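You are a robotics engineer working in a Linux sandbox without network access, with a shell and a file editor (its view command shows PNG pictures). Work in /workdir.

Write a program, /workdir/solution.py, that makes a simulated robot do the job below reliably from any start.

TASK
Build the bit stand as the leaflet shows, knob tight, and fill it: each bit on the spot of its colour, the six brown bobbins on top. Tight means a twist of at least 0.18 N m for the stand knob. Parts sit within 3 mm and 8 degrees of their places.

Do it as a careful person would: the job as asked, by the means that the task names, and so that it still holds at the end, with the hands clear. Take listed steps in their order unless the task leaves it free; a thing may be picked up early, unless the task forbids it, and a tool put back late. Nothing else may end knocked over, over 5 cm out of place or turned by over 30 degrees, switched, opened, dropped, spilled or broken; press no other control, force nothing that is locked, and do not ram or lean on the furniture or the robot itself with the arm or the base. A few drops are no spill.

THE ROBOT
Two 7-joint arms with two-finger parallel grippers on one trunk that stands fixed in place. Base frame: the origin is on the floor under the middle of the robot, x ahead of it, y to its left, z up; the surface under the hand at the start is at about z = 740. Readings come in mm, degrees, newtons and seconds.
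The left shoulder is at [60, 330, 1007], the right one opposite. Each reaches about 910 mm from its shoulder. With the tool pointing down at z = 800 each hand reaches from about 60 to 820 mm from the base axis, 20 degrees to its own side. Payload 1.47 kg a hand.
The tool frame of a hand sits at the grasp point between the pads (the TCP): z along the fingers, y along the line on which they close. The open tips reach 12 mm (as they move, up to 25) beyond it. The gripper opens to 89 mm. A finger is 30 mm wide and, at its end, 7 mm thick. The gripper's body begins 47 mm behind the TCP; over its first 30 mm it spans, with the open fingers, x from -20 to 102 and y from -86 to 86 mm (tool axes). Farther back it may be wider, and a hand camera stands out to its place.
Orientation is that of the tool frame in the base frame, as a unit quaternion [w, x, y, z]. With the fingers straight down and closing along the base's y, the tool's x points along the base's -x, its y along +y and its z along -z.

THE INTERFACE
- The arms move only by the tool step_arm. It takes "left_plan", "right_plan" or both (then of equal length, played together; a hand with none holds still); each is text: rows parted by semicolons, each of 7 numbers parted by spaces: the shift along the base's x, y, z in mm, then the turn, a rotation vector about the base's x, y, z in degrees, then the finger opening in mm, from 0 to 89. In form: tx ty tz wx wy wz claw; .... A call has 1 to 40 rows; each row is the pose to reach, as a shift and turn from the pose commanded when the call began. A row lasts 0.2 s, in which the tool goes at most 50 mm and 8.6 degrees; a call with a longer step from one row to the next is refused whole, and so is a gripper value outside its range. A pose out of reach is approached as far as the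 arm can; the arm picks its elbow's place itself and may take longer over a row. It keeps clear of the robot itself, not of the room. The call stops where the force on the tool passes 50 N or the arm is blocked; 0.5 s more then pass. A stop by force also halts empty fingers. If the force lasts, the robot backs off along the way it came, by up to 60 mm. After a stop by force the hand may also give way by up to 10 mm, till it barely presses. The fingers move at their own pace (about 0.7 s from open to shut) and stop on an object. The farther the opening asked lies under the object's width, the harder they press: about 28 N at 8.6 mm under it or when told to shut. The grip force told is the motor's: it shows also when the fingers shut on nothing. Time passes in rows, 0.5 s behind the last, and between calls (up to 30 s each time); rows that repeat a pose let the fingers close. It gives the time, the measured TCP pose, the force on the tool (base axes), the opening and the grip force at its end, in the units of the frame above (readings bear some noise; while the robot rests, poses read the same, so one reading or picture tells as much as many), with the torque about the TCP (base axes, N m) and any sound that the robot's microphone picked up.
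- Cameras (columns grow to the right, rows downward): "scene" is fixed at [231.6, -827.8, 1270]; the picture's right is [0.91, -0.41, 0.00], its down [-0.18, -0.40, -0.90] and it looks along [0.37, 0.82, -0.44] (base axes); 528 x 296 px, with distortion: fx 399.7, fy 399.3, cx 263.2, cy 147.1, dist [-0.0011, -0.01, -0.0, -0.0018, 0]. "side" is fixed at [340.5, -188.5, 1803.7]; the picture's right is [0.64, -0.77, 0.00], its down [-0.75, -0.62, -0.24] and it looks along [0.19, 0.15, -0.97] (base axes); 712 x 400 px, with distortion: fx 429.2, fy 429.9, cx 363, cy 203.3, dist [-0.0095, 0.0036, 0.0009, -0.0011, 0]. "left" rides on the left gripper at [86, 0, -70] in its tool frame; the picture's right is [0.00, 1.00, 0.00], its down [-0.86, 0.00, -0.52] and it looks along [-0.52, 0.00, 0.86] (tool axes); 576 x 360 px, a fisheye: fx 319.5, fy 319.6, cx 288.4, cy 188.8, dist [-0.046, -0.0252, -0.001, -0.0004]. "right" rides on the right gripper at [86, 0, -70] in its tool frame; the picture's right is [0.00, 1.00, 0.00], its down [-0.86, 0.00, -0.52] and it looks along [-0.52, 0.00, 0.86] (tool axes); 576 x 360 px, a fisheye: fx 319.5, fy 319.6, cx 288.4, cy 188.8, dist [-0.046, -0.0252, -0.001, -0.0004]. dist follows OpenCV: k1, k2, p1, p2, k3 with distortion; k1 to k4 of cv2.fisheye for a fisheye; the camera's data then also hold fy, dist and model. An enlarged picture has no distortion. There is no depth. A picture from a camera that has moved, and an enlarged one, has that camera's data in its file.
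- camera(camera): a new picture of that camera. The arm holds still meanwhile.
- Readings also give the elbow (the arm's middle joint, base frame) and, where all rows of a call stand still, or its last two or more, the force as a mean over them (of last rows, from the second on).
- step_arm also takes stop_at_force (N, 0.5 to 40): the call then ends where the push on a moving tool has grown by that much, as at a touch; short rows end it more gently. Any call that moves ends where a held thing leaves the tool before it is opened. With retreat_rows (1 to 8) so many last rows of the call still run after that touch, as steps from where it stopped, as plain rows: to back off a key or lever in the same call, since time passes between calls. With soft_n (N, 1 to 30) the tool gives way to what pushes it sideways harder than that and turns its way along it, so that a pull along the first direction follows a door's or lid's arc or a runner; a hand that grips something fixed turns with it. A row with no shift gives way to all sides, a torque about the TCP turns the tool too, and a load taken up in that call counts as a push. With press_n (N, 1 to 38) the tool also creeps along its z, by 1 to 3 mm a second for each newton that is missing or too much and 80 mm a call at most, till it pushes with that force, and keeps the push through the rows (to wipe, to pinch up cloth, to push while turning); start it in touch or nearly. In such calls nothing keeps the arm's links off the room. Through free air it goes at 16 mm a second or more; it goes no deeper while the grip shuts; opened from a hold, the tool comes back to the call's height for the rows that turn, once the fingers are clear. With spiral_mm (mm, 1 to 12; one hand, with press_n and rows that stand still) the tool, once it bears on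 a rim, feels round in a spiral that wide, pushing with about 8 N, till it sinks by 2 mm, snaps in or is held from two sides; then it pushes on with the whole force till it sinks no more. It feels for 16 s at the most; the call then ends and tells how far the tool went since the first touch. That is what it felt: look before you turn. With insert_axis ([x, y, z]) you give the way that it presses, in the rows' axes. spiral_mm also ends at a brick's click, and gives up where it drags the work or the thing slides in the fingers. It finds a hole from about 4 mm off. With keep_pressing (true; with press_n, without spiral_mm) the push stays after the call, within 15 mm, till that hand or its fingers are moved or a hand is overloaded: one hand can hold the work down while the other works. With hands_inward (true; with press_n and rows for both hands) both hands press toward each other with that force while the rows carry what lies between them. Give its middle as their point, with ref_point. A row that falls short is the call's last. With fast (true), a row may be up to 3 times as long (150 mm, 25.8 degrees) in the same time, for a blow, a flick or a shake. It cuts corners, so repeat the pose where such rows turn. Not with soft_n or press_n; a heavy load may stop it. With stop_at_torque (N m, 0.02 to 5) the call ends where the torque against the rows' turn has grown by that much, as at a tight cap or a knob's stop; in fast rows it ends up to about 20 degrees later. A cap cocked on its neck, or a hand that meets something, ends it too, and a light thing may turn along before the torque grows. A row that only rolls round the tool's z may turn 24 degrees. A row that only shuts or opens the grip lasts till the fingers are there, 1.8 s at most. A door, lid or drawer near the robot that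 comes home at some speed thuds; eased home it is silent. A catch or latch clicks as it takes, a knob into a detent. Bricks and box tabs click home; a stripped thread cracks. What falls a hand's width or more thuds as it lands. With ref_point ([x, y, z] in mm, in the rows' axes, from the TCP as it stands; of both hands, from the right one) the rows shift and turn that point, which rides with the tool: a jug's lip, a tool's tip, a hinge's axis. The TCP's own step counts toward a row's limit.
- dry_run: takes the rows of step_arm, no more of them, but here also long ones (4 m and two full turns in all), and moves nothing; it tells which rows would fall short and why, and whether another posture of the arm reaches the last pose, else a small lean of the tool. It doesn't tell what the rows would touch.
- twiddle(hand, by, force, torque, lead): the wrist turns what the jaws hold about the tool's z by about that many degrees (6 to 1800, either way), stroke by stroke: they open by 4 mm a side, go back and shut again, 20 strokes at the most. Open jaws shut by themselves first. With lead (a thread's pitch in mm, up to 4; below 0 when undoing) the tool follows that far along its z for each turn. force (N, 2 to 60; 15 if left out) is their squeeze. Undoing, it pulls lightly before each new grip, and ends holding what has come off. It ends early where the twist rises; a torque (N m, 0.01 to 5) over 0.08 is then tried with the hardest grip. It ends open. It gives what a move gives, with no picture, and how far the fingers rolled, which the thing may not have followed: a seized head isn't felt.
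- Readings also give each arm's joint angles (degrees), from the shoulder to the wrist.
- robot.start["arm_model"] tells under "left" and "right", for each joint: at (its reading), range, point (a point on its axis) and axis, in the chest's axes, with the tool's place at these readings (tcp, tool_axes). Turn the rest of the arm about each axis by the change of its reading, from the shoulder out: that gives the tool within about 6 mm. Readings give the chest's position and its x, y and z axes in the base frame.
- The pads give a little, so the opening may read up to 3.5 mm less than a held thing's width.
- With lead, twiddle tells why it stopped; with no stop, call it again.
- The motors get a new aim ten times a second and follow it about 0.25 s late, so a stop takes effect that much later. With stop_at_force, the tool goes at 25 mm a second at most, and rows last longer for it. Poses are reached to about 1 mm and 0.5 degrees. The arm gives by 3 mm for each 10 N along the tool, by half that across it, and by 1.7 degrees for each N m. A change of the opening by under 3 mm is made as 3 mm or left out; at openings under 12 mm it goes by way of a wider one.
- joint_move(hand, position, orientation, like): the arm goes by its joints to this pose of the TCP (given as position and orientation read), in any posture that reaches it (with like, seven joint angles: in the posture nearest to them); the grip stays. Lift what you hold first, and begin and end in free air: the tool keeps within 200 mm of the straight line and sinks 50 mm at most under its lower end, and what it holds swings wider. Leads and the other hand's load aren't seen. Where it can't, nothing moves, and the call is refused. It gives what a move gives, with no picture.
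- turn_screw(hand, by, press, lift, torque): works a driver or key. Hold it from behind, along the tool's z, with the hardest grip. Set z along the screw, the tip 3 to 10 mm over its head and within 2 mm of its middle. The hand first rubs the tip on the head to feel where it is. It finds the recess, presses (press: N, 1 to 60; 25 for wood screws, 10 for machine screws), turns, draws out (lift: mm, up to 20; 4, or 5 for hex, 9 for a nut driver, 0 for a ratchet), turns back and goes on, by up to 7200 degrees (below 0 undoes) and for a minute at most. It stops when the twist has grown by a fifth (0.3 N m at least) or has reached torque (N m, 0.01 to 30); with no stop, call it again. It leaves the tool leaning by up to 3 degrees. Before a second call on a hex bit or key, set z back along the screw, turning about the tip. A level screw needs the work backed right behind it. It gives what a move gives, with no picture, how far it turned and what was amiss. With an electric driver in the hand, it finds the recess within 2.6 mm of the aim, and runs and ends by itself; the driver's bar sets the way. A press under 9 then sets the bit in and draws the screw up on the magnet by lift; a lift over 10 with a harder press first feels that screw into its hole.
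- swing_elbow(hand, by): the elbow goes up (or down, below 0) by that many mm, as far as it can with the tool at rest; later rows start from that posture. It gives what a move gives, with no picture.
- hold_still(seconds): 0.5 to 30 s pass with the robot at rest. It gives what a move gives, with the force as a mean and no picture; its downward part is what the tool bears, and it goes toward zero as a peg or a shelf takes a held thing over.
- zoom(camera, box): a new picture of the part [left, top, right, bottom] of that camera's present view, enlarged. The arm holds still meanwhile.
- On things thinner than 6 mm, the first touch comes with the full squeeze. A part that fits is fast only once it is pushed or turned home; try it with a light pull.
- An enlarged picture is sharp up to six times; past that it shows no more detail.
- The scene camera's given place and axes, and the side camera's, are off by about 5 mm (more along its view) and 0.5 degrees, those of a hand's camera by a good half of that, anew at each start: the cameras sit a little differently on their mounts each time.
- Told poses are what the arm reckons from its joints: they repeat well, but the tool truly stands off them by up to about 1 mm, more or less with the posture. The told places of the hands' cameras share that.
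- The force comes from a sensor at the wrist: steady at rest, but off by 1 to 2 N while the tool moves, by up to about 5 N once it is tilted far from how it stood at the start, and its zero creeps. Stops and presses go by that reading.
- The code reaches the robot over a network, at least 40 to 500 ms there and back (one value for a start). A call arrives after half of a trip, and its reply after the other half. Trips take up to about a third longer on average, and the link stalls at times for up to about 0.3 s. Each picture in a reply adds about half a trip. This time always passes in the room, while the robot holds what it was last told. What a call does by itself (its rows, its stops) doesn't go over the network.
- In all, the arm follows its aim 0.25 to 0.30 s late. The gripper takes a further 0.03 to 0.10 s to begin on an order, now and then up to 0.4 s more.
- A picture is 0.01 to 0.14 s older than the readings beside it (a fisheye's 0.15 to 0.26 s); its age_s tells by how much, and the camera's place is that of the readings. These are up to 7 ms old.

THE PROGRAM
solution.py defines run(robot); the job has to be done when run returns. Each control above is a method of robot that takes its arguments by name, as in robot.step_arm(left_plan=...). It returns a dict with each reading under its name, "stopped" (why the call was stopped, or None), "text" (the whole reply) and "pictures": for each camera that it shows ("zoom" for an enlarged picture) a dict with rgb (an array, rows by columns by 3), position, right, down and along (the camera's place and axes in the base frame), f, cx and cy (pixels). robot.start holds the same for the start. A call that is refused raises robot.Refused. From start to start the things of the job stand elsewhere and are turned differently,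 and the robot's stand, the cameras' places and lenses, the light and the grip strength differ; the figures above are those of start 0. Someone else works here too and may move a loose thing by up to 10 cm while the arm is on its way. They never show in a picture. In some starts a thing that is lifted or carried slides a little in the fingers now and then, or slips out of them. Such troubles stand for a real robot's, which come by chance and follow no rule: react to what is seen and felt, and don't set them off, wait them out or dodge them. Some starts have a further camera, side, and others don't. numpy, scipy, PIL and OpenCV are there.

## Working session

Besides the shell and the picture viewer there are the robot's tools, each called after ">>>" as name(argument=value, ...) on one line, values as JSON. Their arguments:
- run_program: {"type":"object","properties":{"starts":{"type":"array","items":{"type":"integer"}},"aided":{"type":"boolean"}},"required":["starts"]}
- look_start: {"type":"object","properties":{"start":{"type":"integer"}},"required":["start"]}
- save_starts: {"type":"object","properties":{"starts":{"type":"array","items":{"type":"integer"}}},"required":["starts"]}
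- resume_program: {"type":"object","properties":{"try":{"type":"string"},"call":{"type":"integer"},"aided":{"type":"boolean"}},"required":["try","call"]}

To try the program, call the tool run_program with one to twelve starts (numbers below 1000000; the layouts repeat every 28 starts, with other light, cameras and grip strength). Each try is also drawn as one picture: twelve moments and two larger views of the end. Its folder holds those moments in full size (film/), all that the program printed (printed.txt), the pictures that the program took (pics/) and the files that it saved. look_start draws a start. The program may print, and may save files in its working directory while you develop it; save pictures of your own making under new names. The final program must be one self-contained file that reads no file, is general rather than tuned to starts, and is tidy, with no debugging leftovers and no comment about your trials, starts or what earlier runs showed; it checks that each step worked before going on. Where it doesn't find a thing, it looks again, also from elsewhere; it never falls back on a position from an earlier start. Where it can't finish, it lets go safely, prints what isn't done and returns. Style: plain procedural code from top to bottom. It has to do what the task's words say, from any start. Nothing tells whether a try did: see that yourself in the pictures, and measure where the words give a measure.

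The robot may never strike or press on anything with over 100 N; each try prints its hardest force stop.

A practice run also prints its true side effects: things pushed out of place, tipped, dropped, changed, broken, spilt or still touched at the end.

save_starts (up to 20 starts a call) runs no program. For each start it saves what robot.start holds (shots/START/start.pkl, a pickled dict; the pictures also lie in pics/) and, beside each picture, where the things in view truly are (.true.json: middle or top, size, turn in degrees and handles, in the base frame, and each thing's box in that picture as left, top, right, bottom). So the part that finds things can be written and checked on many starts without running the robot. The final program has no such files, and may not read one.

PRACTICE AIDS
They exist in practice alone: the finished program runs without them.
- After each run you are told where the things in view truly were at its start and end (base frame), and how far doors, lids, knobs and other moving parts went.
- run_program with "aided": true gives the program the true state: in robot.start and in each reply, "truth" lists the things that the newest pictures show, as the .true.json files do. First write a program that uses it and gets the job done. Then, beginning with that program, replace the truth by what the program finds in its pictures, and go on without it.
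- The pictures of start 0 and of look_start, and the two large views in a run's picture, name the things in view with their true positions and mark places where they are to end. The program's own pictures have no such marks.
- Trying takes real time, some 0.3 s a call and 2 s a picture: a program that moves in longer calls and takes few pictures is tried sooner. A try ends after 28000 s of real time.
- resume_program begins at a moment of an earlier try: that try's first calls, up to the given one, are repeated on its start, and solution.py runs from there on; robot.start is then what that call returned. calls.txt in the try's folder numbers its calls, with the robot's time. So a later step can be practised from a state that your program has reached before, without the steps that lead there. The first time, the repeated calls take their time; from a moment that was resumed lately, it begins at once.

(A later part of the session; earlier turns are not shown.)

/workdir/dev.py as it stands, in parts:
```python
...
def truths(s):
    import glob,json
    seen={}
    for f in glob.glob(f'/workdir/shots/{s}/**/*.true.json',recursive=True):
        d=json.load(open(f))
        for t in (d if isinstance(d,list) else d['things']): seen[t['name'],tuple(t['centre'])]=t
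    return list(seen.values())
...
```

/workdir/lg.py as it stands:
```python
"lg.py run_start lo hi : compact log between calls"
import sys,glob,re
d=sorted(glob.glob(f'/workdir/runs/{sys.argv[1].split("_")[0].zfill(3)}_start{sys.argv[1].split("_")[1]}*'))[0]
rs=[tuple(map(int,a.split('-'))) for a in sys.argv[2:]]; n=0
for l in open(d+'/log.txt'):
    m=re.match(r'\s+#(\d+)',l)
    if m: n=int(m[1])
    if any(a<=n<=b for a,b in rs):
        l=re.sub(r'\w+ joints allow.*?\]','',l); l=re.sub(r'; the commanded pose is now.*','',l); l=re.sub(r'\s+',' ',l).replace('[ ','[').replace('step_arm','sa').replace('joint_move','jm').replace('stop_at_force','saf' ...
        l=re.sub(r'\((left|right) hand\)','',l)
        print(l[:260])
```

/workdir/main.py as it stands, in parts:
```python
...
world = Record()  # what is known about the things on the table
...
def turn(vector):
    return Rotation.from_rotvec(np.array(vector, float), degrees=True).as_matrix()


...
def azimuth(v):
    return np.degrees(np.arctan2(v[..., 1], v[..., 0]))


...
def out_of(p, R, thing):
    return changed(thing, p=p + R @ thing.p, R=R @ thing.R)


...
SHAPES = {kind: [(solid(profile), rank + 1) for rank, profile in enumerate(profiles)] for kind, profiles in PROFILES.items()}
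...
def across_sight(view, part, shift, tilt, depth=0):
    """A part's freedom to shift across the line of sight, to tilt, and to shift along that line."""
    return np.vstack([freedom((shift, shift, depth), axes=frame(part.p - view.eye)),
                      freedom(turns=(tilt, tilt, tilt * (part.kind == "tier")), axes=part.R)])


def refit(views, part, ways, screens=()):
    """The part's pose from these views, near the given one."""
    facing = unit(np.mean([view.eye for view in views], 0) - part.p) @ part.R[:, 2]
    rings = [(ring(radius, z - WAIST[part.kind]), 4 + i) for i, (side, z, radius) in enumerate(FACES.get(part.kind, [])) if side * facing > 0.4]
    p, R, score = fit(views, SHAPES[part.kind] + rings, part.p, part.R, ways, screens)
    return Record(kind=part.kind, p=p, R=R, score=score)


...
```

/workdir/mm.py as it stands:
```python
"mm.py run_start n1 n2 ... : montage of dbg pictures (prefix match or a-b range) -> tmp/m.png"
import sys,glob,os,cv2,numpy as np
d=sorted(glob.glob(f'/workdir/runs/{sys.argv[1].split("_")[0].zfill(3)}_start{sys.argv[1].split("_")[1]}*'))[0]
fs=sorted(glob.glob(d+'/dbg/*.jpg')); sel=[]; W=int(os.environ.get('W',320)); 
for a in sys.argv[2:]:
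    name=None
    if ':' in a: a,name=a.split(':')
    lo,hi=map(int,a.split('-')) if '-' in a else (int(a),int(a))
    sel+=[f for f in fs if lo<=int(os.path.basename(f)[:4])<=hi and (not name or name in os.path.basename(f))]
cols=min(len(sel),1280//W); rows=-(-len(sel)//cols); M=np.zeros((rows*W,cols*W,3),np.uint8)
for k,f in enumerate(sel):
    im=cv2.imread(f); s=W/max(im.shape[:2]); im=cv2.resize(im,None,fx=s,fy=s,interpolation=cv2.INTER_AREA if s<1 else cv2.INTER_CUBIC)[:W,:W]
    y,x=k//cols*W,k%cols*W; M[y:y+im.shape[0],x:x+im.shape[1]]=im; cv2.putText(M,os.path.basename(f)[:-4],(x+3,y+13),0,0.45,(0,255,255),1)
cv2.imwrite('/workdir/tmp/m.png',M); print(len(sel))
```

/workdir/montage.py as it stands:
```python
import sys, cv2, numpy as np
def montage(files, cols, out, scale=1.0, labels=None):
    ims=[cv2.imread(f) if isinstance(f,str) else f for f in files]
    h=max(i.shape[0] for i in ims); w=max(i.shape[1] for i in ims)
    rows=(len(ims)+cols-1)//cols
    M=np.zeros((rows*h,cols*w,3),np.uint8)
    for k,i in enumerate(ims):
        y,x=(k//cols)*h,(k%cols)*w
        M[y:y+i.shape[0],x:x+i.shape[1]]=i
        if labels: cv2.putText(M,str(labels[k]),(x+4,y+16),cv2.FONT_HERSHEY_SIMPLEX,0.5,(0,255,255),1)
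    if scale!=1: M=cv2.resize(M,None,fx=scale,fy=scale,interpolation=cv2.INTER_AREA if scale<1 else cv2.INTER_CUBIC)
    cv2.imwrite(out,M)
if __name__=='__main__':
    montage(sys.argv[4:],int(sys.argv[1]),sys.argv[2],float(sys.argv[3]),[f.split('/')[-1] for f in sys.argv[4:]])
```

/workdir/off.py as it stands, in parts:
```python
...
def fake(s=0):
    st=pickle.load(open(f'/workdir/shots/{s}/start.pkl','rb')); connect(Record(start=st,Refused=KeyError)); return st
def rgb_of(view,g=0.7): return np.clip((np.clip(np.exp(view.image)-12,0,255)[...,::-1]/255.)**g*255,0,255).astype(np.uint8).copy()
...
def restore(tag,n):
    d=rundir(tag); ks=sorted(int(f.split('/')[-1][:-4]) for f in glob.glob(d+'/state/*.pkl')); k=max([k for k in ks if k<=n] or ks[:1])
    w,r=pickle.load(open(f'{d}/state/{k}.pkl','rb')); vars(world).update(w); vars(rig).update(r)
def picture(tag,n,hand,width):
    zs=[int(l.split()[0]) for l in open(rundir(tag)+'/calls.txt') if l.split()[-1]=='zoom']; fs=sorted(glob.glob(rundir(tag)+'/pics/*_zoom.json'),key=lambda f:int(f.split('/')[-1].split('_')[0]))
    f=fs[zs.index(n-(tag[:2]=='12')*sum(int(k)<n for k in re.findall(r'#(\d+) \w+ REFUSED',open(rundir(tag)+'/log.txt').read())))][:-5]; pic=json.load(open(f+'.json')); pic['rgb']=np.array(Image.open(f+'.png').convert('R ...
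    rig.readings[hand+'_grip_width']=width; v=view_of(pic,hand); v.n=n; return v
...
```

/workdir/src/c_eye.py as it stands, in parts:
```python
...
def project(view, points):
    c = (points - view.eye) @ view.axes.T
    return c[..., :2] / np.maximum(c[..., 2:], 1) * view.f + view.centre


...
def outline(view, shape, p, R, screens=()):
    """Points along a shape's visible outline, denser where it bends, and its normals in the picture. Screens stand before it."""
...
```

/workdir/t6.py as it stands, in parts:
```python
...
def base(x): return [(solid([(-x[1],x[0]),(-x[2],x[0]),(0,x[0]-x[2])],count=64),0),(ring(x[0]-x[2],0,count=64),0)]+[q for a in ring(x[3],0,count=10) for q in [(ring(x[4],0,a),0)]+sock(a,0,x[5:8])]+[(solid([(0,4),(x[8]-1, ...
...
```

View /workdir/tmp/m.png

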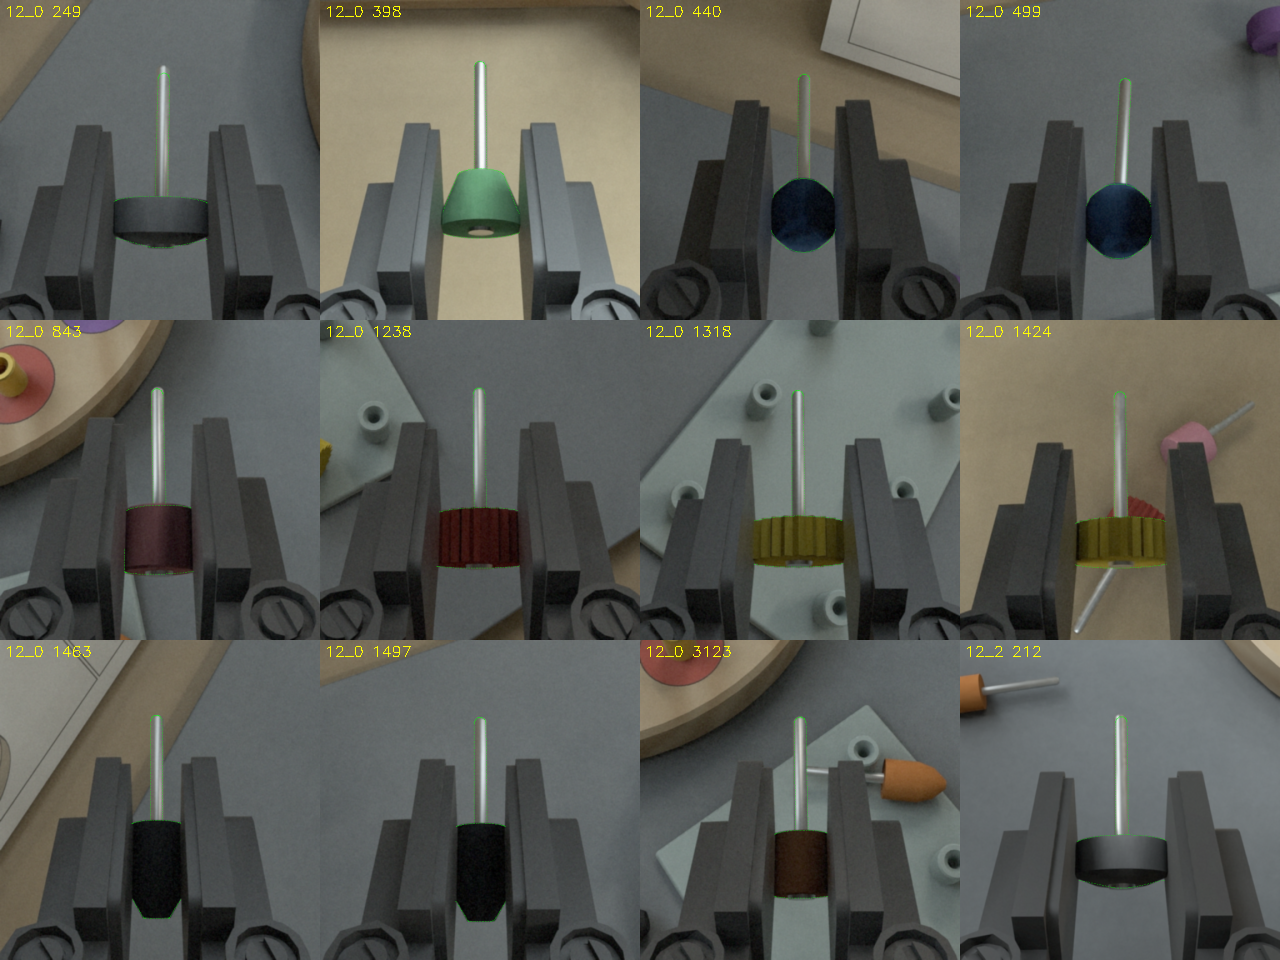

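```bash
cd /workdir && cat > t18.py <<'EOF'
from off import *
fake(0); ims=[];lab=[]
for tag,n,kind,w,p,lean in (('12_2',1909,'white',11.2,(-11.18,.39,18.04),35),('12_2',1943,'white',11.2,(-10.76,-1,19.83),35),('12_2',1143,'pink',15.5,(-10.4,0,18.2),35),('12_0',249,'grey',21.6,(-6.65,0,18.4),38),('12_2',1000,'orange',12.2,(-11.3,0,20.2),36),('12_0',440,'blue',15.1,(-12.6,0,17.85),25)):
    restore(tag,100); v=picture(tag,n,'left',w); s=out_of(v.tcp,v.tool,Record(kind=kind,p=np.array(p),R=turn([0,180+lean,0])))
    s=refit([v],s,across_sight(v,s,1,1,0))
    im=rgb_of(v,0.5); c=project(v,s.p-8*s.R[:,2]).astype(int); im=cv2.resize(im,None,fx=2,fy=2,interpolation=cv2.INTER_CUBIC)
    X,N=outline(v,SHAPES[kind],s.p,s.R)
    for u in project(v,X): cv2.circle(im,tuple(np.rint(u*2+.5).astype(int).tolist()),0,(0,255,0),-1)
    ims.append(im[max(0,2*c[1]-420):2*c[1]+260,2*c[0]-200:2*c[0]+200]); lab.append(kind); print(im.shape)
montage(ims,3,'tmp/m.png',1,lab)
EOF
python t18.py
```

```text
(1152, 1152, 3)
(1152, 1152, 3)
(1152, 1152, 3)
(1152, 1152, 3)
(1152, 1152, 3)
(1152, 1152, 3)
```

View /workdir/tmp/m.png

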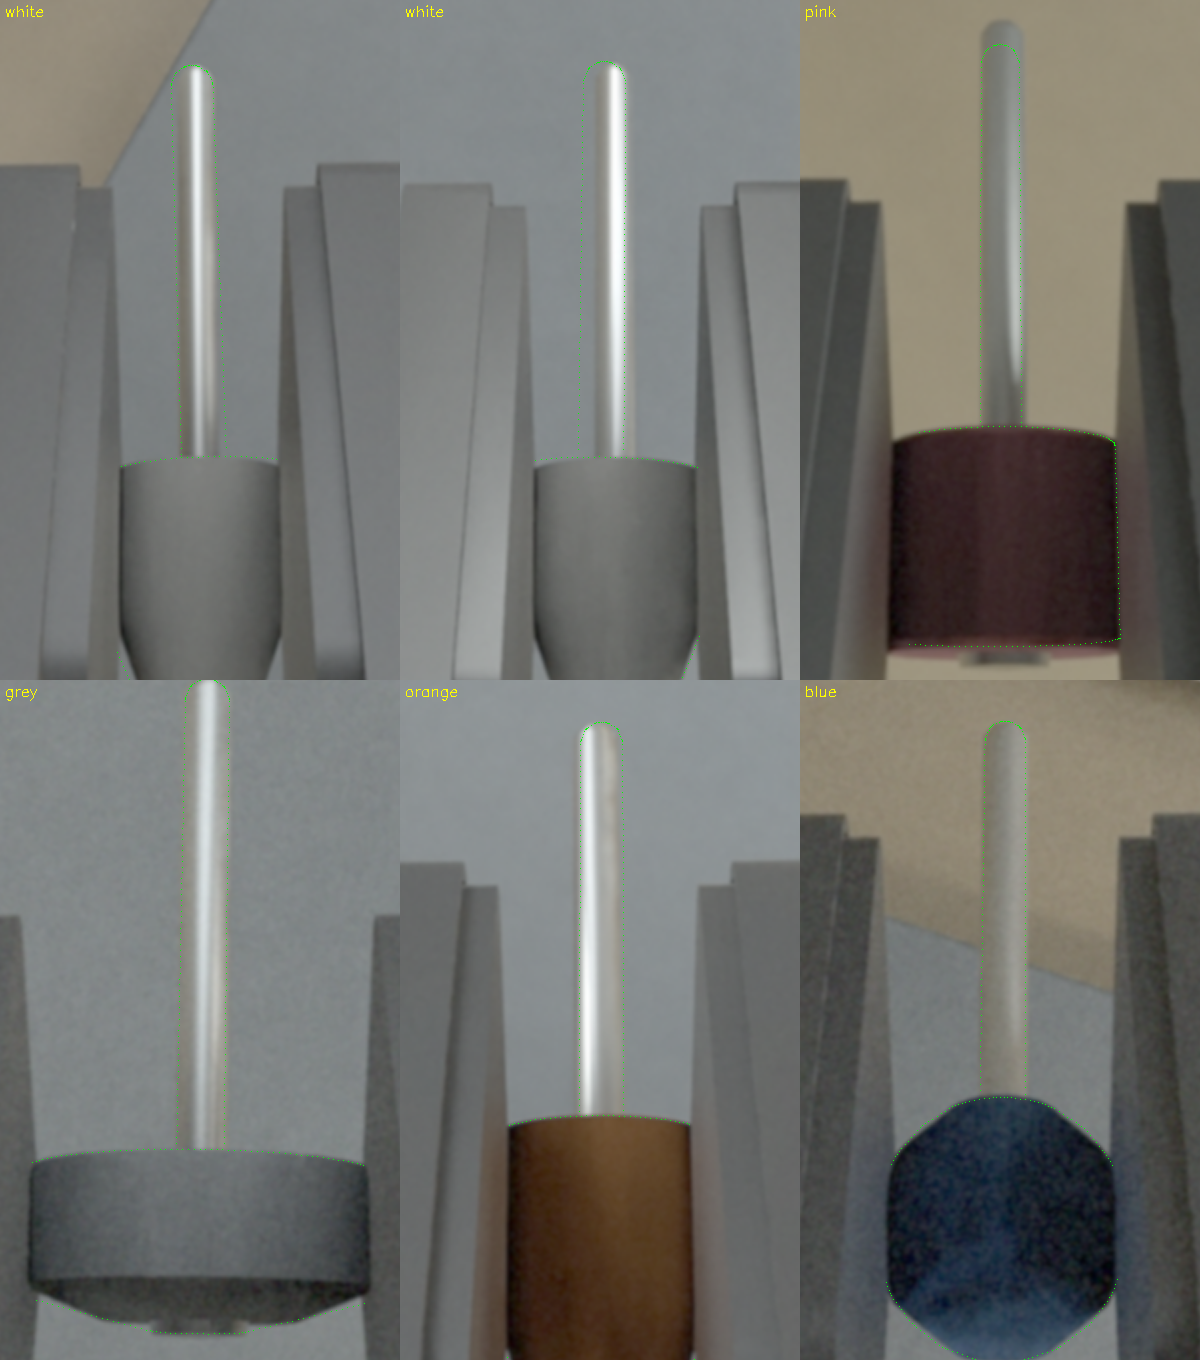

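```bash
cd /workdir && python lg.py 12_2 1134-1143 1900-1909 | cut -c1-150; python - <<'EOF'
from dev import *
for t in truths(0): print(t['name'],t['size'],end='; ')
EOF
W=640 python mm.py 12_2 1137 1903
```

```text
 #1135 sa r2 t1877 p[379.5 133.7 792.5] w21.2 g0.0 F[-0.2 0.4 -0.9] J[50 39 1 139 -10 -54 0] 
 fit pick n[1134, 1137] d[-0.31 0.01 0.78] t[-1.81 1.05 -0.58] s0.70 
 #1138 sa r1 t1880 p[379.7 135.4 791.6] w21.2 g0.1 F[0.1 0.1 -0.5] J[52 37 1 139 -6 -51 -1] 
 #1139 sa r12 {'saf': 3} t1884 p[380.2 135. 768.1] w21.2 g0.0 F[0.1 0.2 -0.8] J[53 42 0 137 -7 -53 0] 
 #1140 sa r3 t1885 p[380.2 135. 768.1] w15.5 g27.9 F[0.2 0. -0.8] J[53 42 0 137 -7 -53 0] 
 #1141 sa r2 t1886 p[380. 135. 817.6] w15.5 g27.9 F[0.2 0.1 -0.8] J[52 32 0 141 -7 -47 0] 
 fit check_grip n[1143] d[0.18 0.46 0.05] t[0.4 -0.23 0.32] s0.77 
 fit check_grip n[1143] d[0.01 -0.01 0. ] t[-0.2 0.12 0.03] s0.76 
 grip <kind=pink p=[-10.41 -0.06 18.17] R=[-0.58 0.01 -0.82] lean=35 station=0.00 hand=right> 
 #1901 sa l1 t3205 p[741.5 216.2 800.6] w19.1 g0.1 F[-1.2 0.8 0.1] J[-10 47 12 90 71 42 -121] |hardest press of base, trunk or arm so far: 61 N|stops 
 fit pick n[1900, 1903] d[0.73 1.31 0.06] t[-0.55 -0.3 0.13] s0.74 
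 #1904 sa l1 t3207 p[742. 217.6 799.6] w19.1 g0.0 F[-1. 0.5 0.3] J[-10 47 12 90 72 41 -122] |hardest press of base, trunk or arm so far: 61 N|stops so
 #1905 sa l12 {'saf': 3} t3210 p[742.1 217.5 775.7] w19.1 g0.1 F[-0.7 -0.1 0.2] J[-11 50 13 89 73 40 -124] |hardest press of base, trunk or arm so far
 #1906 sa l3 t3212 p[742.1 217.5 775.7] w11.2 g27.5 F[-1.1 0. 0.1] J[-11 50 13 89 73 40 -124] |hardest press of base, trunk or arm so far: 61 N|stops 
 #1907 sa l2 t3213 p[741.3 217.9 826.1] w11.2 g28.2 F[-0.8 0.3 0.2] J[-11 44 12 92 71 42 -119] |hardest press of base, trunk or arm so far: 61 N|stops
 fit check_grip n[1909] d[-0.4 -0.05 -0.02] t[-0.41 -0.23 1.61] s0.50 
 fit check_grip n[1909] d[0.12 0.07 0. ] t[0.43 0.25 -0.53] s0.55 
 grip <kind=white p=[-11.18 0.23 18.04] R=[-0.57 0.02 -0.82] lean=35 station=0.00 hand=left> 
bit stand base [180.0, 180.0, 120.0]; barrel stone [16.0, 16.0, 43.0]; bullet stone [13.0, 13.0, 48.0]; ball stone [16.0, 16.0, 44.0]; cup stone [19.0, 19.0, 42.0]; saucer stone [22.0, 22.0, 41.0]; felt cone [14.0, 14.0, 48.0]; rubber point [12.0, 12.0, 47.0]; bristle wheel [21.0, 21.0, 41.0]; flap wheel [19.0, 19.0, 42.0]; buffing wheel [22.0, 22.0, 41.0]; turned spacer [29.0, 30.0, 30.0]; upper tier [90.0, 90.0, 58.0]; sanding bobbin [13.0, 13.0, 42.0]; sanding bobbin [13.0, 13.0, 42.0]; sanding bobbin [13.0, 13.0, 42.0]; 2
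```

View /workdir/tmp/m.png

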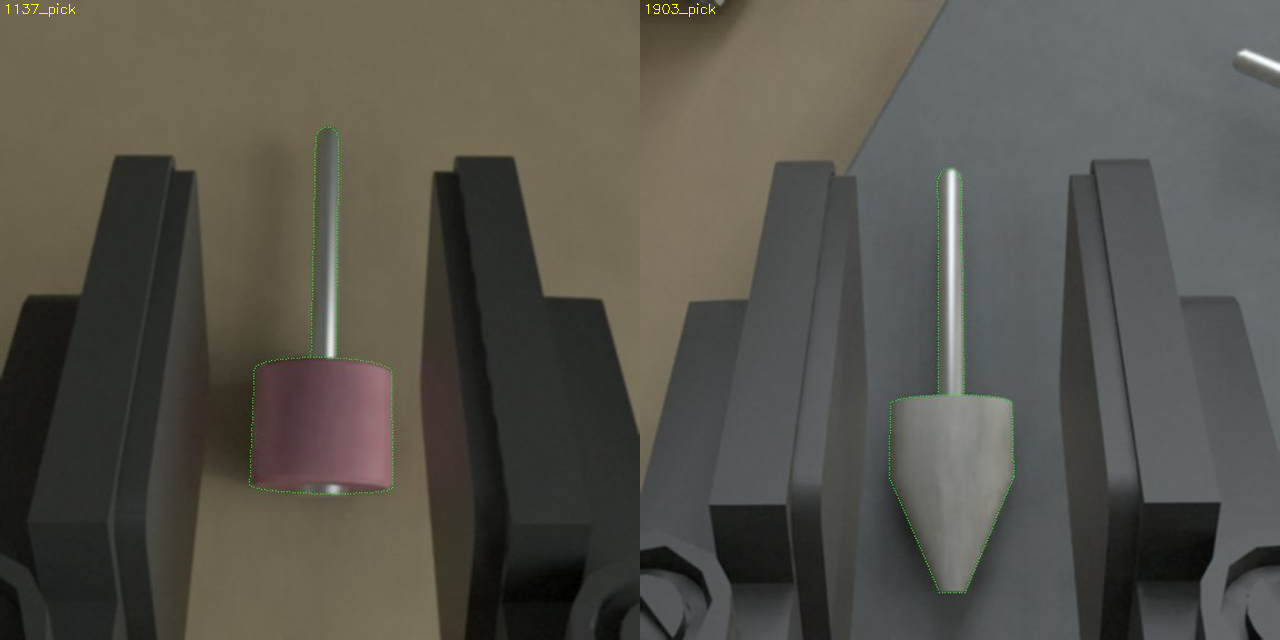

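```bash
cd /workdir && python lg.py 12_0 1326-1352 | grep -v 'check_grip' | cut -c1-140; python lg.py 12_0 1836-1848 1870-1876 2120-2132 541-542 | cut -c1-200
```

```text
 #1328 sa l1 t2107 p[619.5 37.2 833.8] w20.8 g27.8 F[-1. -0.3 -0.2] J[13 29 19 118 38 0 128] |hardest press of base, trunk or arm so far: 81
 grip <kind=yellow p=[-12.16 -0.27 20.71] R=[-0.59 -0.01 -0.81] lean=35 station=0.00 hand=left> 
 fit insert_bit n[1330] d[0.07 0.08 -0.02] t[0. 0. 0.] s0.74 
 #1331 sa l9 {'saf': 3} t2111 p[619.1 36.8 826.6] w20.8 g27.6 F[-1.1 0.1 0. ] J[12 30 20 118 38 -1 127] STOP row 6 : touch; the commanded po
 grip <kind=yellow p=[-12.18 -0.25 20.69] R=[-0.59 -0.01 -0.81] lean=35 station=0.00 hand=left> 
 #1334 sa l1 t2113 p[619.1 37.3 830.9] w20.8 g27.8 F[-0.9 -0.2 -0.4] J[13 29 19 118 38 -1 127] |hardest press of base, trunk or arm so far: 
 grip <kind=yellow p=[-9.39 -0.24 18.01] R=[-0.56 -0.01 -0.83] lean=35 station=0.00 hand=left> 
 fit insert_bit n[1336] d[-0. -0.06 0.09] t[0. 0. 0.] s0.73 
 #1337 sa l1 t2116 p[621.9 34.3 833.7] w20.8 g28.0 F[-1.1 -0.2 -0.6] J[18 28 13 116 36 4 131] |hardest press of base, trunk or arm so far: 8
 grip <kind=yellow p=[-9.41 -0.19 18. ] R=[-0.63 -0.01 -0.78] lean=35 station=0.00 hand=left> 
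 fit insert_bit n[1339] d[-0.03 -0.04 0.01] t[0. 0. 0.] s0.74 
 #1340 sa l1 t2118 p[621.4 34.9 831.4] w20.8 g27.6 F[-1. -0.5 -0.6] J[6 31 28 118 41 -6 122] |hardest press of base, trunk or arm so far: 81
 grip <kind=yellow p=[-9.34 -0.21 18.08] R=[-0.58 -0.01 -0.81] lean=35 station=0.00 hand=left> 
 fit insert_bit n[1342] d[-0.02 -0.09 0.13] t[0. 0. 0.] s0.72 
 #1343 sa l1 t2120 p[622.1 35.2 832.4] w20.8 g28.0 F[-0.6 -0.5 -0.6] J[16 29 16 117 39 1 127] |hardest press of base, trunk or arm so far: 8
 grip <kind=yellow p=[-9.38 -0.26 18.03] R=[-0.6 -0.01 -0.8 ] lean=35 station=0.00 hand=left> 
 fit insert_bit n[1345] d[0.03 0.09 -0.09] t[0. 0. 0.] s0.74 
 #1346 sa l1 t2122 p[621.8 33.7 832.9] w20.8 g27.8 F[-0.5 0. -0.2] J[12 30 21 117 41 -1 124] |hardest press of base, trunk or arm so far: 81
 grip <kind=yellow p=[-9.36 -0.25 18.05] R=[-0.6 -0.01 -0.8 ] lean=35 station=0.00 hand=left> 
 fit insert_bit n[1348] d[-0.05 -0.09 0.05] t[0. 0. 0.] s0.74 
 #1349 sa l1 t2125 p[621.7 35. 832.8] w20.8 g27.4 F[-0.8 -0.1 -0.7] J[11 30 21 117 41 -1 124] |hardest press of base, trunk or arm so far: 8
 grip <kind=yellow p=[-9.39 -0.13 18.02] R=[-0.59 -0. -0.81] lean=35 station=0.00 hand=left> 
 fit insert_bit n[1351] d[0.11 0.14 -0.04] t[0. 0. 0.] s0.75 
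 #1352 sa l9 {'saf': 3} t2128 p[622.3 34.5 823.9] w20.8 g27.8 F[0.6 -0.8 -0.8] J[9 32 24 117 42 -4 122] STOP row 7 : touch; the commanded po
 #541 sa l2 t845 p[670.1 208.6 797.9] w20.8 g0.1 F[-1.4 0. -1. ] J[4 37 5 127 -6 -32 -2] 
 #542 sa l12 {'saf': 3} t849 p[670.3 208.6 776.7] w20.8 g0.1 F[-0.8 -0.4 0.1] J[5 40 5 126 -5 -34 -2] STOP row 12 : touch; the commanded pose now lies on the row's line, as far along as the tool got |
blue bit: the fingers met something beside the blue part 
 #1836 sa r3 t2879 p[479.1 -243.5 980.8] w35.2 g0.1 F[0.4 0.5 -1.1] J[4 -28 10 154 -30 22 31] |hardest press of base, trunk or arm so far: 124 N|stops so far: 20 
 #1837 jm r t2882 p[514.9 -261.2 975.2] w35.2 g0.0 F[-0.2 0.3 -0.9] J[6 -16 -1 140 20 35 138] hardest press of base, trunk or arm so far: 124 N|stops so far: 20 
 #1838 sa r4 t2883 p[515.5 -260.9 823. ] w35.2 g0.1 F[0.8 0.1 -1.5] J[12 5 0 145 52 12 108] |hardest press of base, trunk or arm so far: 124 N|stops so far: 20 
 fit pick n[1840] d[0.23 0.36 0.42] t[0.11 -0.26 0. ] s0.84 
 #1841 sa r1 t2886 p[534.8 -289.8 803.7] w35.2 g0.1 F[0.6 0.4 -1.1] J[8 11 -1 140 59 13 98] |hardest press of base, trunk or arm so far: 124 N|stops so far: 20 
 fit pick n[1840, 1843] d[-0.28 0.03 0.01] t[0.09 0.25 -0. ] s0.81 
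 #1844 sa r1 t2888 p[534.5 -289.7 802.9] w35.2 g0.1 F[0.3 0.5 -1.3] J[8 11 -1 140 59 12 98] |hardest press of base, trunk or arm so far: 124 N|stops so far: 20 
 #1845 sa r12 {'saf': 3} t2891 p[534.6 -290.1 778.7] w35.2 g0.0 F[0. 0.5 -1.3] J[6 16 2 138 68 10 89] |hardest press of base, trunk or arm so far: 124 N|stops so far: 20 
 #1846 sa r3 t2892 p[534.5 -290.4 778.3] w28.8 g27.7 F[0. 0.1 -0.9] J[5 16 2 138 68 11 88] |hardest press of base, trunk or arm so far: 124 N|stops so far: 20 
 #1847 sa r2 t2893 p[533.8 -290.3 829. ] w28.8 g27.7 F[-0.1 0.2 -1. ] J[9 6 -4 141 50 16 106] |hardest press of base, trunk or arm so far: 124 N|stops so far: 20 
 fit check_grip n[1849] d[-0.06 -0.08 -0.24] t[0.82 -1.82 -0.02] s0.83 
 grip <kind=spacer p=[6.35 -0.03 13.94] R=[-0.39 0. -0.92] lean=25 station=0.00 hand=right> 
spacer: the spacer cannot be fitted as it is held 
 #1870 jm r t2933 p[564.2 -320.9 974.9] w35.2 g0.0 F[-0.4 0.7 -0.9] J[11 15 0 97 -22 81 -55] hardest press of base, trunk or arm so far: 124 N|stops so far: 20 
 #1871 sa r4 t2934 p[564.2 -321.2 823.6] w35.2 g0.1 F[-0.6 1. -0.6] J[10 26 -1 108 -25 62 -47] |hardest press of base, trunk or arm so far: 124 N|stops so far: 20 
 fit pick n[1873] d[-0.8 0.4 0.28] t[0.34 -0.19 0. ] s0.77 
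 #1874 sa r2 t2936 p[530.6 -309.5 806.1] w35.2 g0.6 F[-1.5 0.9 3.9] J[11 23 0 116 -26 58 -43] |hardest press of base, trunk or arm so far: 124 N|stops so far: 20 
 fit pick n[1873, 1876] d[0.03 0.01 0.02] t[-0.03 -0.04 -0. ] s0.46 
 #2122 sa r2 t3316 p[496.6 -205.5 833.9] w26.4 g0.1 F[-0.4 0.3 -0.7] J[14 8 2 131 0 40 -21] |hardest press of base, trunk or arm so far: 124 N|stops so far: 20 
 fit pick n[2121, 2124] d[0.02 0.21 -0.08] t[-0.22 0.13 -0.16] s0.66 
 #2125 sa r1 t3318 p[497.1 -204.9 832.6] w26.4 g0.0 F[-0.2 0.4 -0.6] J[14 8 2 131 0 40 -20] |hardest press of base, trunk or arm so far: 124 N|stops so far: 20 
 #2126 sa r12 {'saf': 3} t3322 p[497.3 -205. 809.7] w26.4 g0.1 F[-0.6 0.5 -0.3] J[14 11 2 132 0 36 -20] |hardest press of base, trunk or arm so far: 124 N|stops so far: 20 
 #2127 sa r3 t3323 p[497.4 -205. 809.6] w20.8 g27.5 F[-0.5 0.4 -0.5] J[14 11 2 132 -1 36 -20] |hardest press of base, trunk or arm so far: 124 N|stops so far: 20 
 #2128 sa r2 t3324 p[497.1 -205.2 858.2] w20.8 g28.5 F[-0.6 0.6 -2.1] J[14 5 2 130 0 44 -20] |hardest press of base, trunk or arm so far: 124 N|stops so far: 20 
 fit check_grip n[2130] d[0.14 0.18 -0.24] t[-0.48 1. 0.87] s0.66 
 grip <kind=tier p=[-6.26 -0.06 15.02] R=[0.02 0. -1. ] lean=0 station=0.00 hand=right> 
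tier: the tier cannot be fitted as it is held 
 #2131 sa r3 t3327 p[497.3 -205.7 975.1] w20.8 g27.6 F[-0.9 0.6 -1.3] J[14 -4 2 120 0 63 -21] |hardest press of base, trunk or arm so far: 124 N|stops so far: 20 
 #2132 jm r t3328 p[379.9 -190.2 975.2] w20.8 g27.2 F[-0.7 0.6 -1.7] J[23 -24 1 140 0 64 -13] hardest press of base, trunk or arm so far: 124 N|stops so far: 20 
```

```bash
cd /workdir && grep -n -E '^(===|[a-z])' runs/012_start2/log.txt | grep -B1 -E 'stand is not|did not get|no loose' | grep -v '^--' | cut -d: -f2- | cut -c1-170 | paste - - | head -12; python lg.py 12_2 212-218 | cut -c1-150; grep -h 'find_base' runs/012_start2/log.txt; python - <<'EOF'
from off import *
fake(2); restore('12_2',100); print(world.base.p, azimuth(world.base.R[:,0]))
EOF
python mm.py 12_2 100-220:insert 60-70
```

```text
=== grey bit call 185 t317 real 385 cpu 52	grey bit: the stand is not where it was
=== grey bit call 244 t417 real 504 cpu 65	grey bit: no loose grey part is in sight
=== green bit call 418 t702 real 826 cpu 125	green bit: the stand is not where it was
=== green bit call 505 t841 real 932 cpu 134	green bit: the stand is not where it was
=== green bit call 543 t901 real 979 cpu 138	green bit: the left hand did not get where it was sent (None)
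=== green bit call 595 t987 real 1054 cpu 144	green bit: the stand is not where it was
=== green bit call 666 t1096 real 1184 cpu 156	green bit: the stand is not where it was
=== green bit call 724 t1190 real 1294 cpu 163	green bit: the left hand did not get where it was sent (stopped in row 2 (left hand): the held thing left the tool; the commanded pose is now the measured one)
=== blue bit call 763 t1251 real 1355 cpu 166	blue bit: the stand is not where it was
=== orange bit call 978 t1604 real 1741 cpu 186	orange bit: the left hand did not get where it was sent (None)
setting it down right here: the left hand did not get where it was sent (None)	tier: the tier cannot be fitted as it is held
setting it down right here: the left hand did not get where it was sent (None)	=== tier call 2344 t3913 real 4558 cpu 469
 #213 sa l4 t363 p[711.3 63.1 973.9] w21.2 g27.7 F[-0.5 -0.1 -0.7] J[-2 53 17 53 42 80 -101] 
 #214 jm l t365 p[640.7 -69.5 974.5] w21.2 g28.0 F[-0.7 0.1 -0.2] J[49 48 -8 52 -29 77 -91] 
 #215 sa l3 t367 p[660.4 -89.6 874. ] w21.2 g27.7 F[-0.1 -0.2 -0.1] J[48 61 -7 46 -29 71 -87] 
 fit check_grip n[217] d[0.13 -0.09 0.26] t[1.19 -1.4 0.01] s0.66 
 fit check_grip n[217] d[0.04 -0.05 0. ] t[-0.07 0.22 0. ] s0.59 
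 grip <kind=grey p=[-6.95 -0.03 18.84] R=[-0.54 -0. -0.84] lean=35 station=0.00 hand=left> 
 fit sight_socket n[217] d[-2.16 -2.27 -1.1 ] t[0. 0. 0.02] s0.11 
grey bit: the stand is not where it was 
 #218 sa l3 t371 p[641.6 -69.5 973.7] w21.2 g28.4 F[-0.1 -0.1 -0.1] J[48 48 -7 53 -30 77 -90] 
      fit find_base n[33, 38, 41] d[0.43 0.23 1.39] t[ 0.    0.   -0.05] s0.79
      fit find_base n[33, 38, 41] d[ 0.58  0.37 -0.01] t[ 0.    0.   -0.19] s0.80
[619.58 -40.13 770.39] -0.18819596879272846
5
```

View /workdir/tmp/m.png

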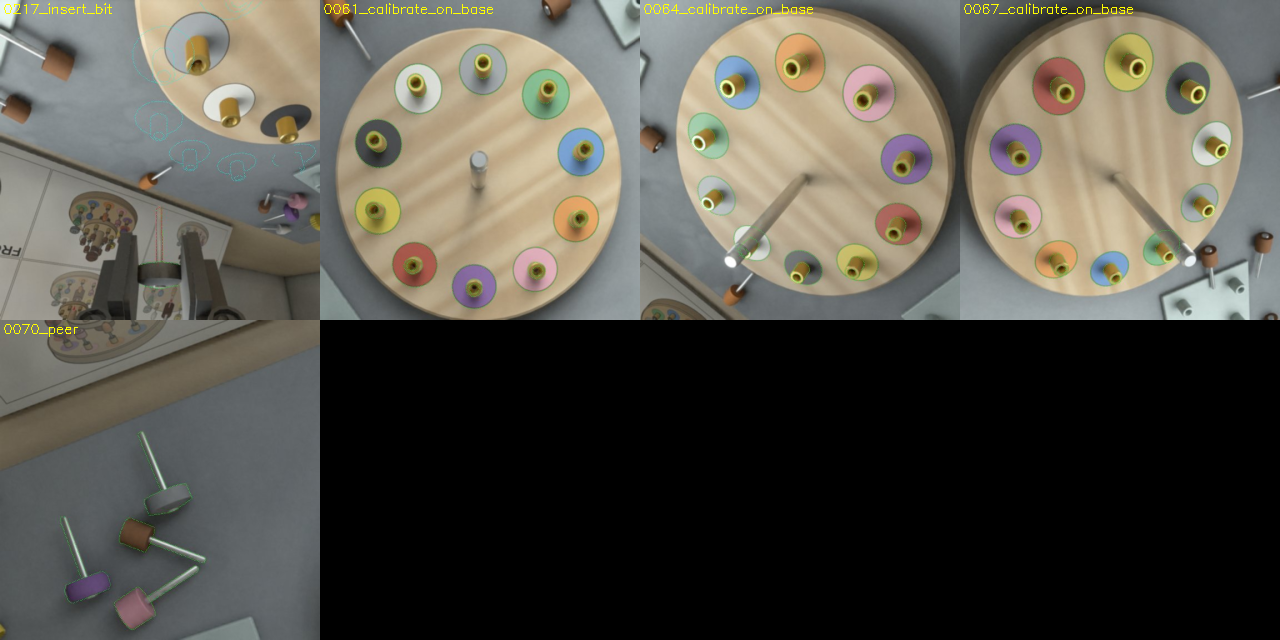

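```bash
cd /workdir && n=$(grep -B3 -m1 'knob depth' runs/012_start0/log.txt | grep -o '#[0-9]*' | tail -1 | tr -d '#'); echo $n; python lg.py 12_0 $((n-16))-$((n+14)) | sed -E 's/\|?hardest.*//; s/\{.stopped.*//' | cut -c1-250; grep 'twiddle' runs/012_start0/log.txt | cut -c150-700; grep 'knob depth' runs/012_start0/log.txt | tail -1 | sed -E 's/.*right_elbow//' | cut -c1-900
```

```text
2624
 #2608 sa r2 t4032 p[764.8 -338.8 835.5] w29.5 g28.2 F[-1.1 0.8 -1.2] J[-1 60 0 47 0 74 30] 
 fit check_grip n[2610] d[-0.16 0.12 0.21] t[0.53 -0.21 -0. ] s0.76 
 grip <kind=knob p=[-0.21 -0.02 13.57] R=[-0. 0.01 -1. ] lean=0 station=0.00 hand=right> 
 #2611 sa r4 t4035 p[726.2 -338.2 975.6] w29.5 g27.8 F[-0.6 0.7 -0.5] J[-1 45 0 51 0 85 30] 
 #2612 jm r t4037 p[635. 4.3 974.8] w29.5 g28.2 F[-0.8 0.5 -1.7] J[29 45 2 51 -1 85 68] 
 #2613 sa r2 t4038 p[638.4 3.5 927.3] w29.5 g27.9 F[-0.5 0.8 -1.3] J[29 44 2 59 -1 77 69] 
 #2616 sa r2 t4040 p[592.2 -54.6 925.9] w29.5 g27.8 F[-0.9 0.5 -1.4] J[26 27 1 87 -1 66 66] 
 fit find_rod n[2615, 2618] d[0.13 0.9 -0.42] t[0. 0. 0.] s0.38 
 #2619 sa r1 t4043 p[615.5 -39.9 919. ] w29.5 g27.9 F[-0.7 0.3 -1.9] J[27 34 1 78 -1 69 66] 
 fit check_grip n[2621] d[0. 0.01 0. ] t[-0.02 0.03 0. ] s0.68 
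 grip <kind=knob p=[-0.22 -0.02 13.57] R=[-0. 0.01 -1. ] lean=0 station=0.00 hand=right> 
 #2622 sa r1 t4045 p[615.7 -39.3 911.9] w29.5 g28.2 F[-0.9 0.6 -1. ] J[27 34 1 80 -1 67 66] 
 #2623 sa r1 t4046 p[615. -40.6 908.1] w29.5 g27.7 F[-0.8 0.5 -1.5] J[27 34 1 79 -1 67 66] 
 #2624 sa r10 {'saf': 3} t4048 p[614.3 -39.9 901.2] w29.5 g27.3 F[-1.4 0.2 -0.9] J[27 35 1 80 -1 67 66] STOP row 5 : touch; the commanded pose now lies on the row's line, as far along as the tool got 
knob depth 2.8402677624993657 
 #2625 twiddle r {'by': 1800, 'force': 15, 'torque': 0.06, 'lead': 1.25} t4112 p[615.9 -39.4 897. ] w43.6 g0.3 F[-0.7 0.4 -0.9] J[40 36 -18 79 12 68 159] 
knob depth 7.03958817101352 
 #2626 twiddle r {'by': 1800, 'force': 15, 'torque': 0.06, 'lead': 1.25} t4176 p[615.9 -37.6 895.6] w42.4 g0.0 F[-0.6 0.5 -1.2] J[41 36 -19 80 13 66 159] 
knob depth 8.442510789924427 
 #2627 twiddle r {'by': 1800, 'force': 15, 'torque': 0.06, 'lead': 1.25} t4212 p[614.2 -35.9 894.6] w42.4 g0.1 F[-1. 0.1 -1.2] J[20 36 11 79 -6 66 1] STOP the twist at the wrist rose to the torque asked for 
knob depth 9.431587403941535 
 #2628 sa r3 t4213 p[614.3 -35.9 894.6] w28.8 g27.5 F[-0.8 -0.1 -0.9] J[20 36 11 79 -6 66 1] 
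 #2629 sa r5 {'press_n': 15} t4215 p[615. -35.1 892.8] w28.8 g27.8 F[-4.8 -2.7 13.9] J[20 36 11 80 -6 65 1] 
 #2630 sa r30 {'press_n': 15, 'stop_at_torque': 0.28} t4226 p[617. -36.7 872.9] w28.8 g28.1 F[-0.3 0.7 -0.6] J[27 36 1 82 0 62 51] STOP row 28 : the torque grew by the amount asked 
[-0.03, -0.1, 0.08] 
 #2631 sa r3 t4227 p[617. -36.7 872.8] w35.2 g0.1 F[-0.7 0.4 -0.5] J[27 36 1 82 0 62 51] 
 #2632 sa r1 t4228 p[617.4 -36.8 884.8] w35.2 g0.2 F[-0.4 0.5 -1.5] J[27 35 1 81 0 63 51] 
 #2635 sa r1 t4230 p[617.6 -36.5 916.3] w35.2 g0.0 F[-0.6 0. -0.8] J[27 34 1 78 0 68 51] 
 #2638 sa r2 t4233 p[617.3 -36.6 973.9] w35.2 g0.2 F[-0.5 0.4 -1.6] J[27 33 1 71 0 76 52] 
 fit seen_in_place n[2634, 2637] d[-0.63 5.49 0.51] t[0.09 0.33 -0. ] s0.66 
in place knob [-0.63 5.49 0.51] [0.01 -0. 1. ] 0.6580033898353577 
knob: the knob is not in its place 
=== knob call 2638 t4233 real 5375 cpu 532 
 12  68 159]  hardest press of base, trunk or arm so far: 124 N|stops so far: 24|fingers rolled: 1000.0|strokes: 7
 13  66 159]  hardest press of base, trunk or arm so far: 124 N|stops so far: 24|fingers rolled: 900.0|strokes: 6
6  1] STOP the twist at the wrist rose to the torque asked for hardest press of base, trunk or arm so far: 124 N|stops so far: 24|fingers rolled: 232.0|strokes: 4|stopped: the twist at the wrist rose to the torque asked for
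: [256.7, -248.0, 1215.0]\nchest position: [-0.0, -0.1, 1007.0]\nchest axes: [[1.0, 0.0, 0.0], [0.0, 1.0, 0.0], [0.0, 0.0, 1.0]]\nhardest press of base, trunk or arm so far: 124 N\nstops so far: 24\nfingers rolled: 232.0\nstrokes: 4\nstopped: the twist at the wrist rose to the torque asked for', 't': 4211.7, 'hardest press of base, trunk or arm so far': '124 N', 'stops so far': 24, 'fingers rolled': 232.0, 'strokes': 4}
```

```bash
cd /workdir && n=$(grep -B6 -m1 'in place tier' runs/012_start0/log.txt | grep -o '#[0-9]*' | tail -1 | tr -d '#'); echo $n; python lg.py 12_0 $((n-26))-$((n+1)) | sed -E 's/\|?hardest.*//; s/\{.stopped.*//' | cut -c1-200; python lg.py 12_2 560-575 745-752 998-1003| sed -E 's/\|?hardest.*//' | cut -c1-160 | grep -v fit
```

```text
2186
 #2160 sa r3 t3368 p[379.8 -199. 799.7] w22.1 g27.8 F[-0.2 0.7 -0.9] J[20 -4 2 154 1 31 76] 
 #2161 sa r2 t3369 p[379.8 -199.3 849.7] w22.1 g28.0 F[-0.4 0.7 -1.5] J[20 -12 2 151 1 42 76] 
 fit check_grip n[2163] d[-0.2 0.13 0.24] t[0.25 -0.31 -0.38] s0.65 
 grip <kind=tier p=[-6.3 0.09 14.3 ] R=[-0. 0.01 -1. ] lean=0 station=0.00 hand=right> 
 #2164 sa r4 t3372 p[379.8 -199. 975.1] w22.1 g28.1 F[-0.2 0.6 -2. ] J[21 -24 1 139 1 66 76] 
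 #2165 jm r t3375 p[621. 24.5 975.1] w22.1 g28.1 F[-0.5 0.5 -1.7] J[32 44 1 52 0 84 86] 
 #2166 sa r1 t3376 p[627.2 27.7 948.5] w22.1 g28.2 F[-0.5 0.3 -1.9] J[32 47 0 52 0 83 86] 
 #2169 sa r2 t3379 p[566.3 -15.1 950.4] w22.1 g28.2 F[-0.7 0.7 -1.7] J[32 26 0 85 0 70 86] 
 fit find_rod n[2168, 2171] d[0.03 0.62 -0.42] t[0. 0. 0.] s0.65 
 #2172 sa r2 t3382 p[618.9 -44.7 943.3] w22.1 g27.5 F[-0.9 0.5 -1.5] J[28 33 -1 74 0 73 81] 
 fit check_grip n[2174] d[-0.38 -0. 0.25] t[-0.4 -0.57 0.07] s0.68 
 grip <kind=tier p=[-6.53 0.4 14.05] R=[-0.01 0.02 -1. ] lean=0 station=0.00 hand=right> 
 #2175 sa r1 t3385 p[619.2 -45.4 934.3] w22.1 g27.8 F[-0.9 0.3 -1.6] J[27 34 0 76 1 71 80] 
 #2176 sa r1 t3386 p[619.8 -45.8 932.6] w22.1 g27.8 F[-0.6 1. -1.6] J[27 34 -1 75 1 72 80] 
 #2177 sa r10 {'saf': 3} t3388 p[619.4 -45.4 911.6] w22.1 g28.0 F[-0.6 0.9 -1.7] J[27 35 -1 77 1 69 80] 
 #2178 sa r12 {'saf': 6, 'soft_n': 4} t3391 p[618.9 -45.1 858.7] w22.1 g27.4 F[-3.6 0.6 0.3] J[27 38 -1 82 1 62 80] 
 #2179 sa r3 t3393 p[619.7 -45.5 858.4] w26.4 g0.1 F[-0.4 0.4 -0.7] J[27 38 -1 82 1 62 80] 
 #2180 sa r1 t3394 p[620.1 -45.3 870.2] w26.4 g0.0 F[-0.2 0.9 -1.1] J[27 37 -1 81 1 63 80] 
 #2183 sa r1 t3396 p[619.7 -46.3 898.9] w26.4 g0.1 F[-0.5 0.5 -0.7] J[27 35 -1 79 1 67 80] 
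 #2186 sa r2 t3399 p[619.7 -46. 973.4] w26.4 g0.0 F[-0.6 0.3 -1.6] J[27 34 -1 69 1 78 80] 
 fit seen_in_place n[2182, 2185] d[0.76 -0.97 -6.01] t[-0.54 -2.58 0.69] s0.27 
in place tier [0.76 -0.97 -6.01] [-0.05 0.01 1. ] 0.27385303378105164 
tier: the tier is not in its place 
=== tier call 2186 t3399 real 4089 cpu 405 
 #2187 sa r3 t3402 p[619.9 -45.8 975.9] w88.8 g0.1 F[-0.8 0.4 -0.9] J[27 34 -1 69 1 79 80] 
 #560 sa l5 t930 p[389.6 -166.7 898.9] w24.1 g0.0 F[-0.3 0.3 0.6] J[81 42 -7 81 -51 84 126] left hand out of reach, approached as far as the arm can: row 3 (row
green bit: the left hand did not get where it was sent (None) 
 #561 sa l2 t931 p[388.9 -167.2 975.1] w24.1 g0.0 F[-0.4 -0.2 0. ] J[81 37 -7 78 -50 90 119] 
=== green bit call 561 t931 real 1000 cpu 141 
 #562 jm l t935 p[349.8 520.1 1020. ] w24.1 g0.1 F[-0.5 0.1 0.8] J[-36 -45 -7 154 20 49 -52] 
 #563 jm r t937 p[376.4 -168.6 984.1] w88.9 g0.0 F[0.1 0.3 -0.5] J[27 -43 -4 160 12 38 -14] 
 #566 jm r t940 p[354.2 -133.5 983.5] w88.9 g0.1 F[-0.1 0. -0.4] J[33 -44 2 161 -4 37 6] 
 stock 1.7s tier83@511,-213,805/1.0 green71@378,-132,750/0.1 
 #569 jm r t945 p[389.4 -171.6 984.9] w88.9 g0.1 F[0. 0.1 0. ] J[25 -40 -5 157 17 38 -20] 
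 #572 jm r t948 p[302. -95.8 983.1] w88.9 g0.0 F[0. 0.1 -0.3] J[45 -50 12 165 -28 39 36] 
 stock 0.7s green72@378,-133,749/0.2 
 #575 jm r t953 p[350. -520.2 1019.8] w88.9 g0.0 F[0.2 0. -0.3] J[-36 -45 -7 154 20 49 -52] 
 #745 sa l4 t1223 p[368. -76. 975.8] w0.0 g22.2 F[-0.8 0.1 0.9] J[48 -8 -5 148 -48 -11 39] 
=== blue bit call 745 t1223 real 1324 cpu 164 
 #746 sa l3 t1225 p[368. -76.1 975.4] w88.9 g0.1 F[-0.6 0.1 0.9] J[48 -8 -5 148 -48 -11 39] 
 #747 jm l t1227 p[556.6 233.1 981. ] w88.9 g0.1 F[-0.5 -0.1 0.6] J[8 -11 4 139 -39 21 36] 
 #750 jm l t1231 p[566.1 326.9 980.4] w88.9 g0.0 F[-0.7 -0.1 0.9] J[5 -11 -6 139 38 21 -36] 
 stock 2.0s red84@584,320,759/0.0 blue77@613,284,764/0.3 
 #998 sa l2 t1635 p[717. 61.1 826.2] w12.2 g28.0 F[-0.8 -0.1 1. ] J[1 66 13 53 44 73 -111] 
 grip <kind=orange p=[-11.32 0.21 20.17] R=[-0.59 -0. -0.81] lean=35 station=0.00 hand=left> 
 #1001 sa l4 t1638 p[709.1 61.5 975.3] w12.2 g28.0 F[-0.9 0.2 0.9] J[1 53 12 52 45 82 -102] 
 #1002 jm l t1644 p[557.8 -59.4 975. ] w12.2 g27.6 F[-0.9 0.2 0.9] J[31 14 4 110 37 30 120] 
 #1003 sa l3 t1646 p[559.1 -62.3 897.3] w12.2 g28.2 F[-13.3 6.5 38.8] J[27 21 10 113 50 18 104] 
orange bit: the left hand did not get where it was sent (None) 
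```

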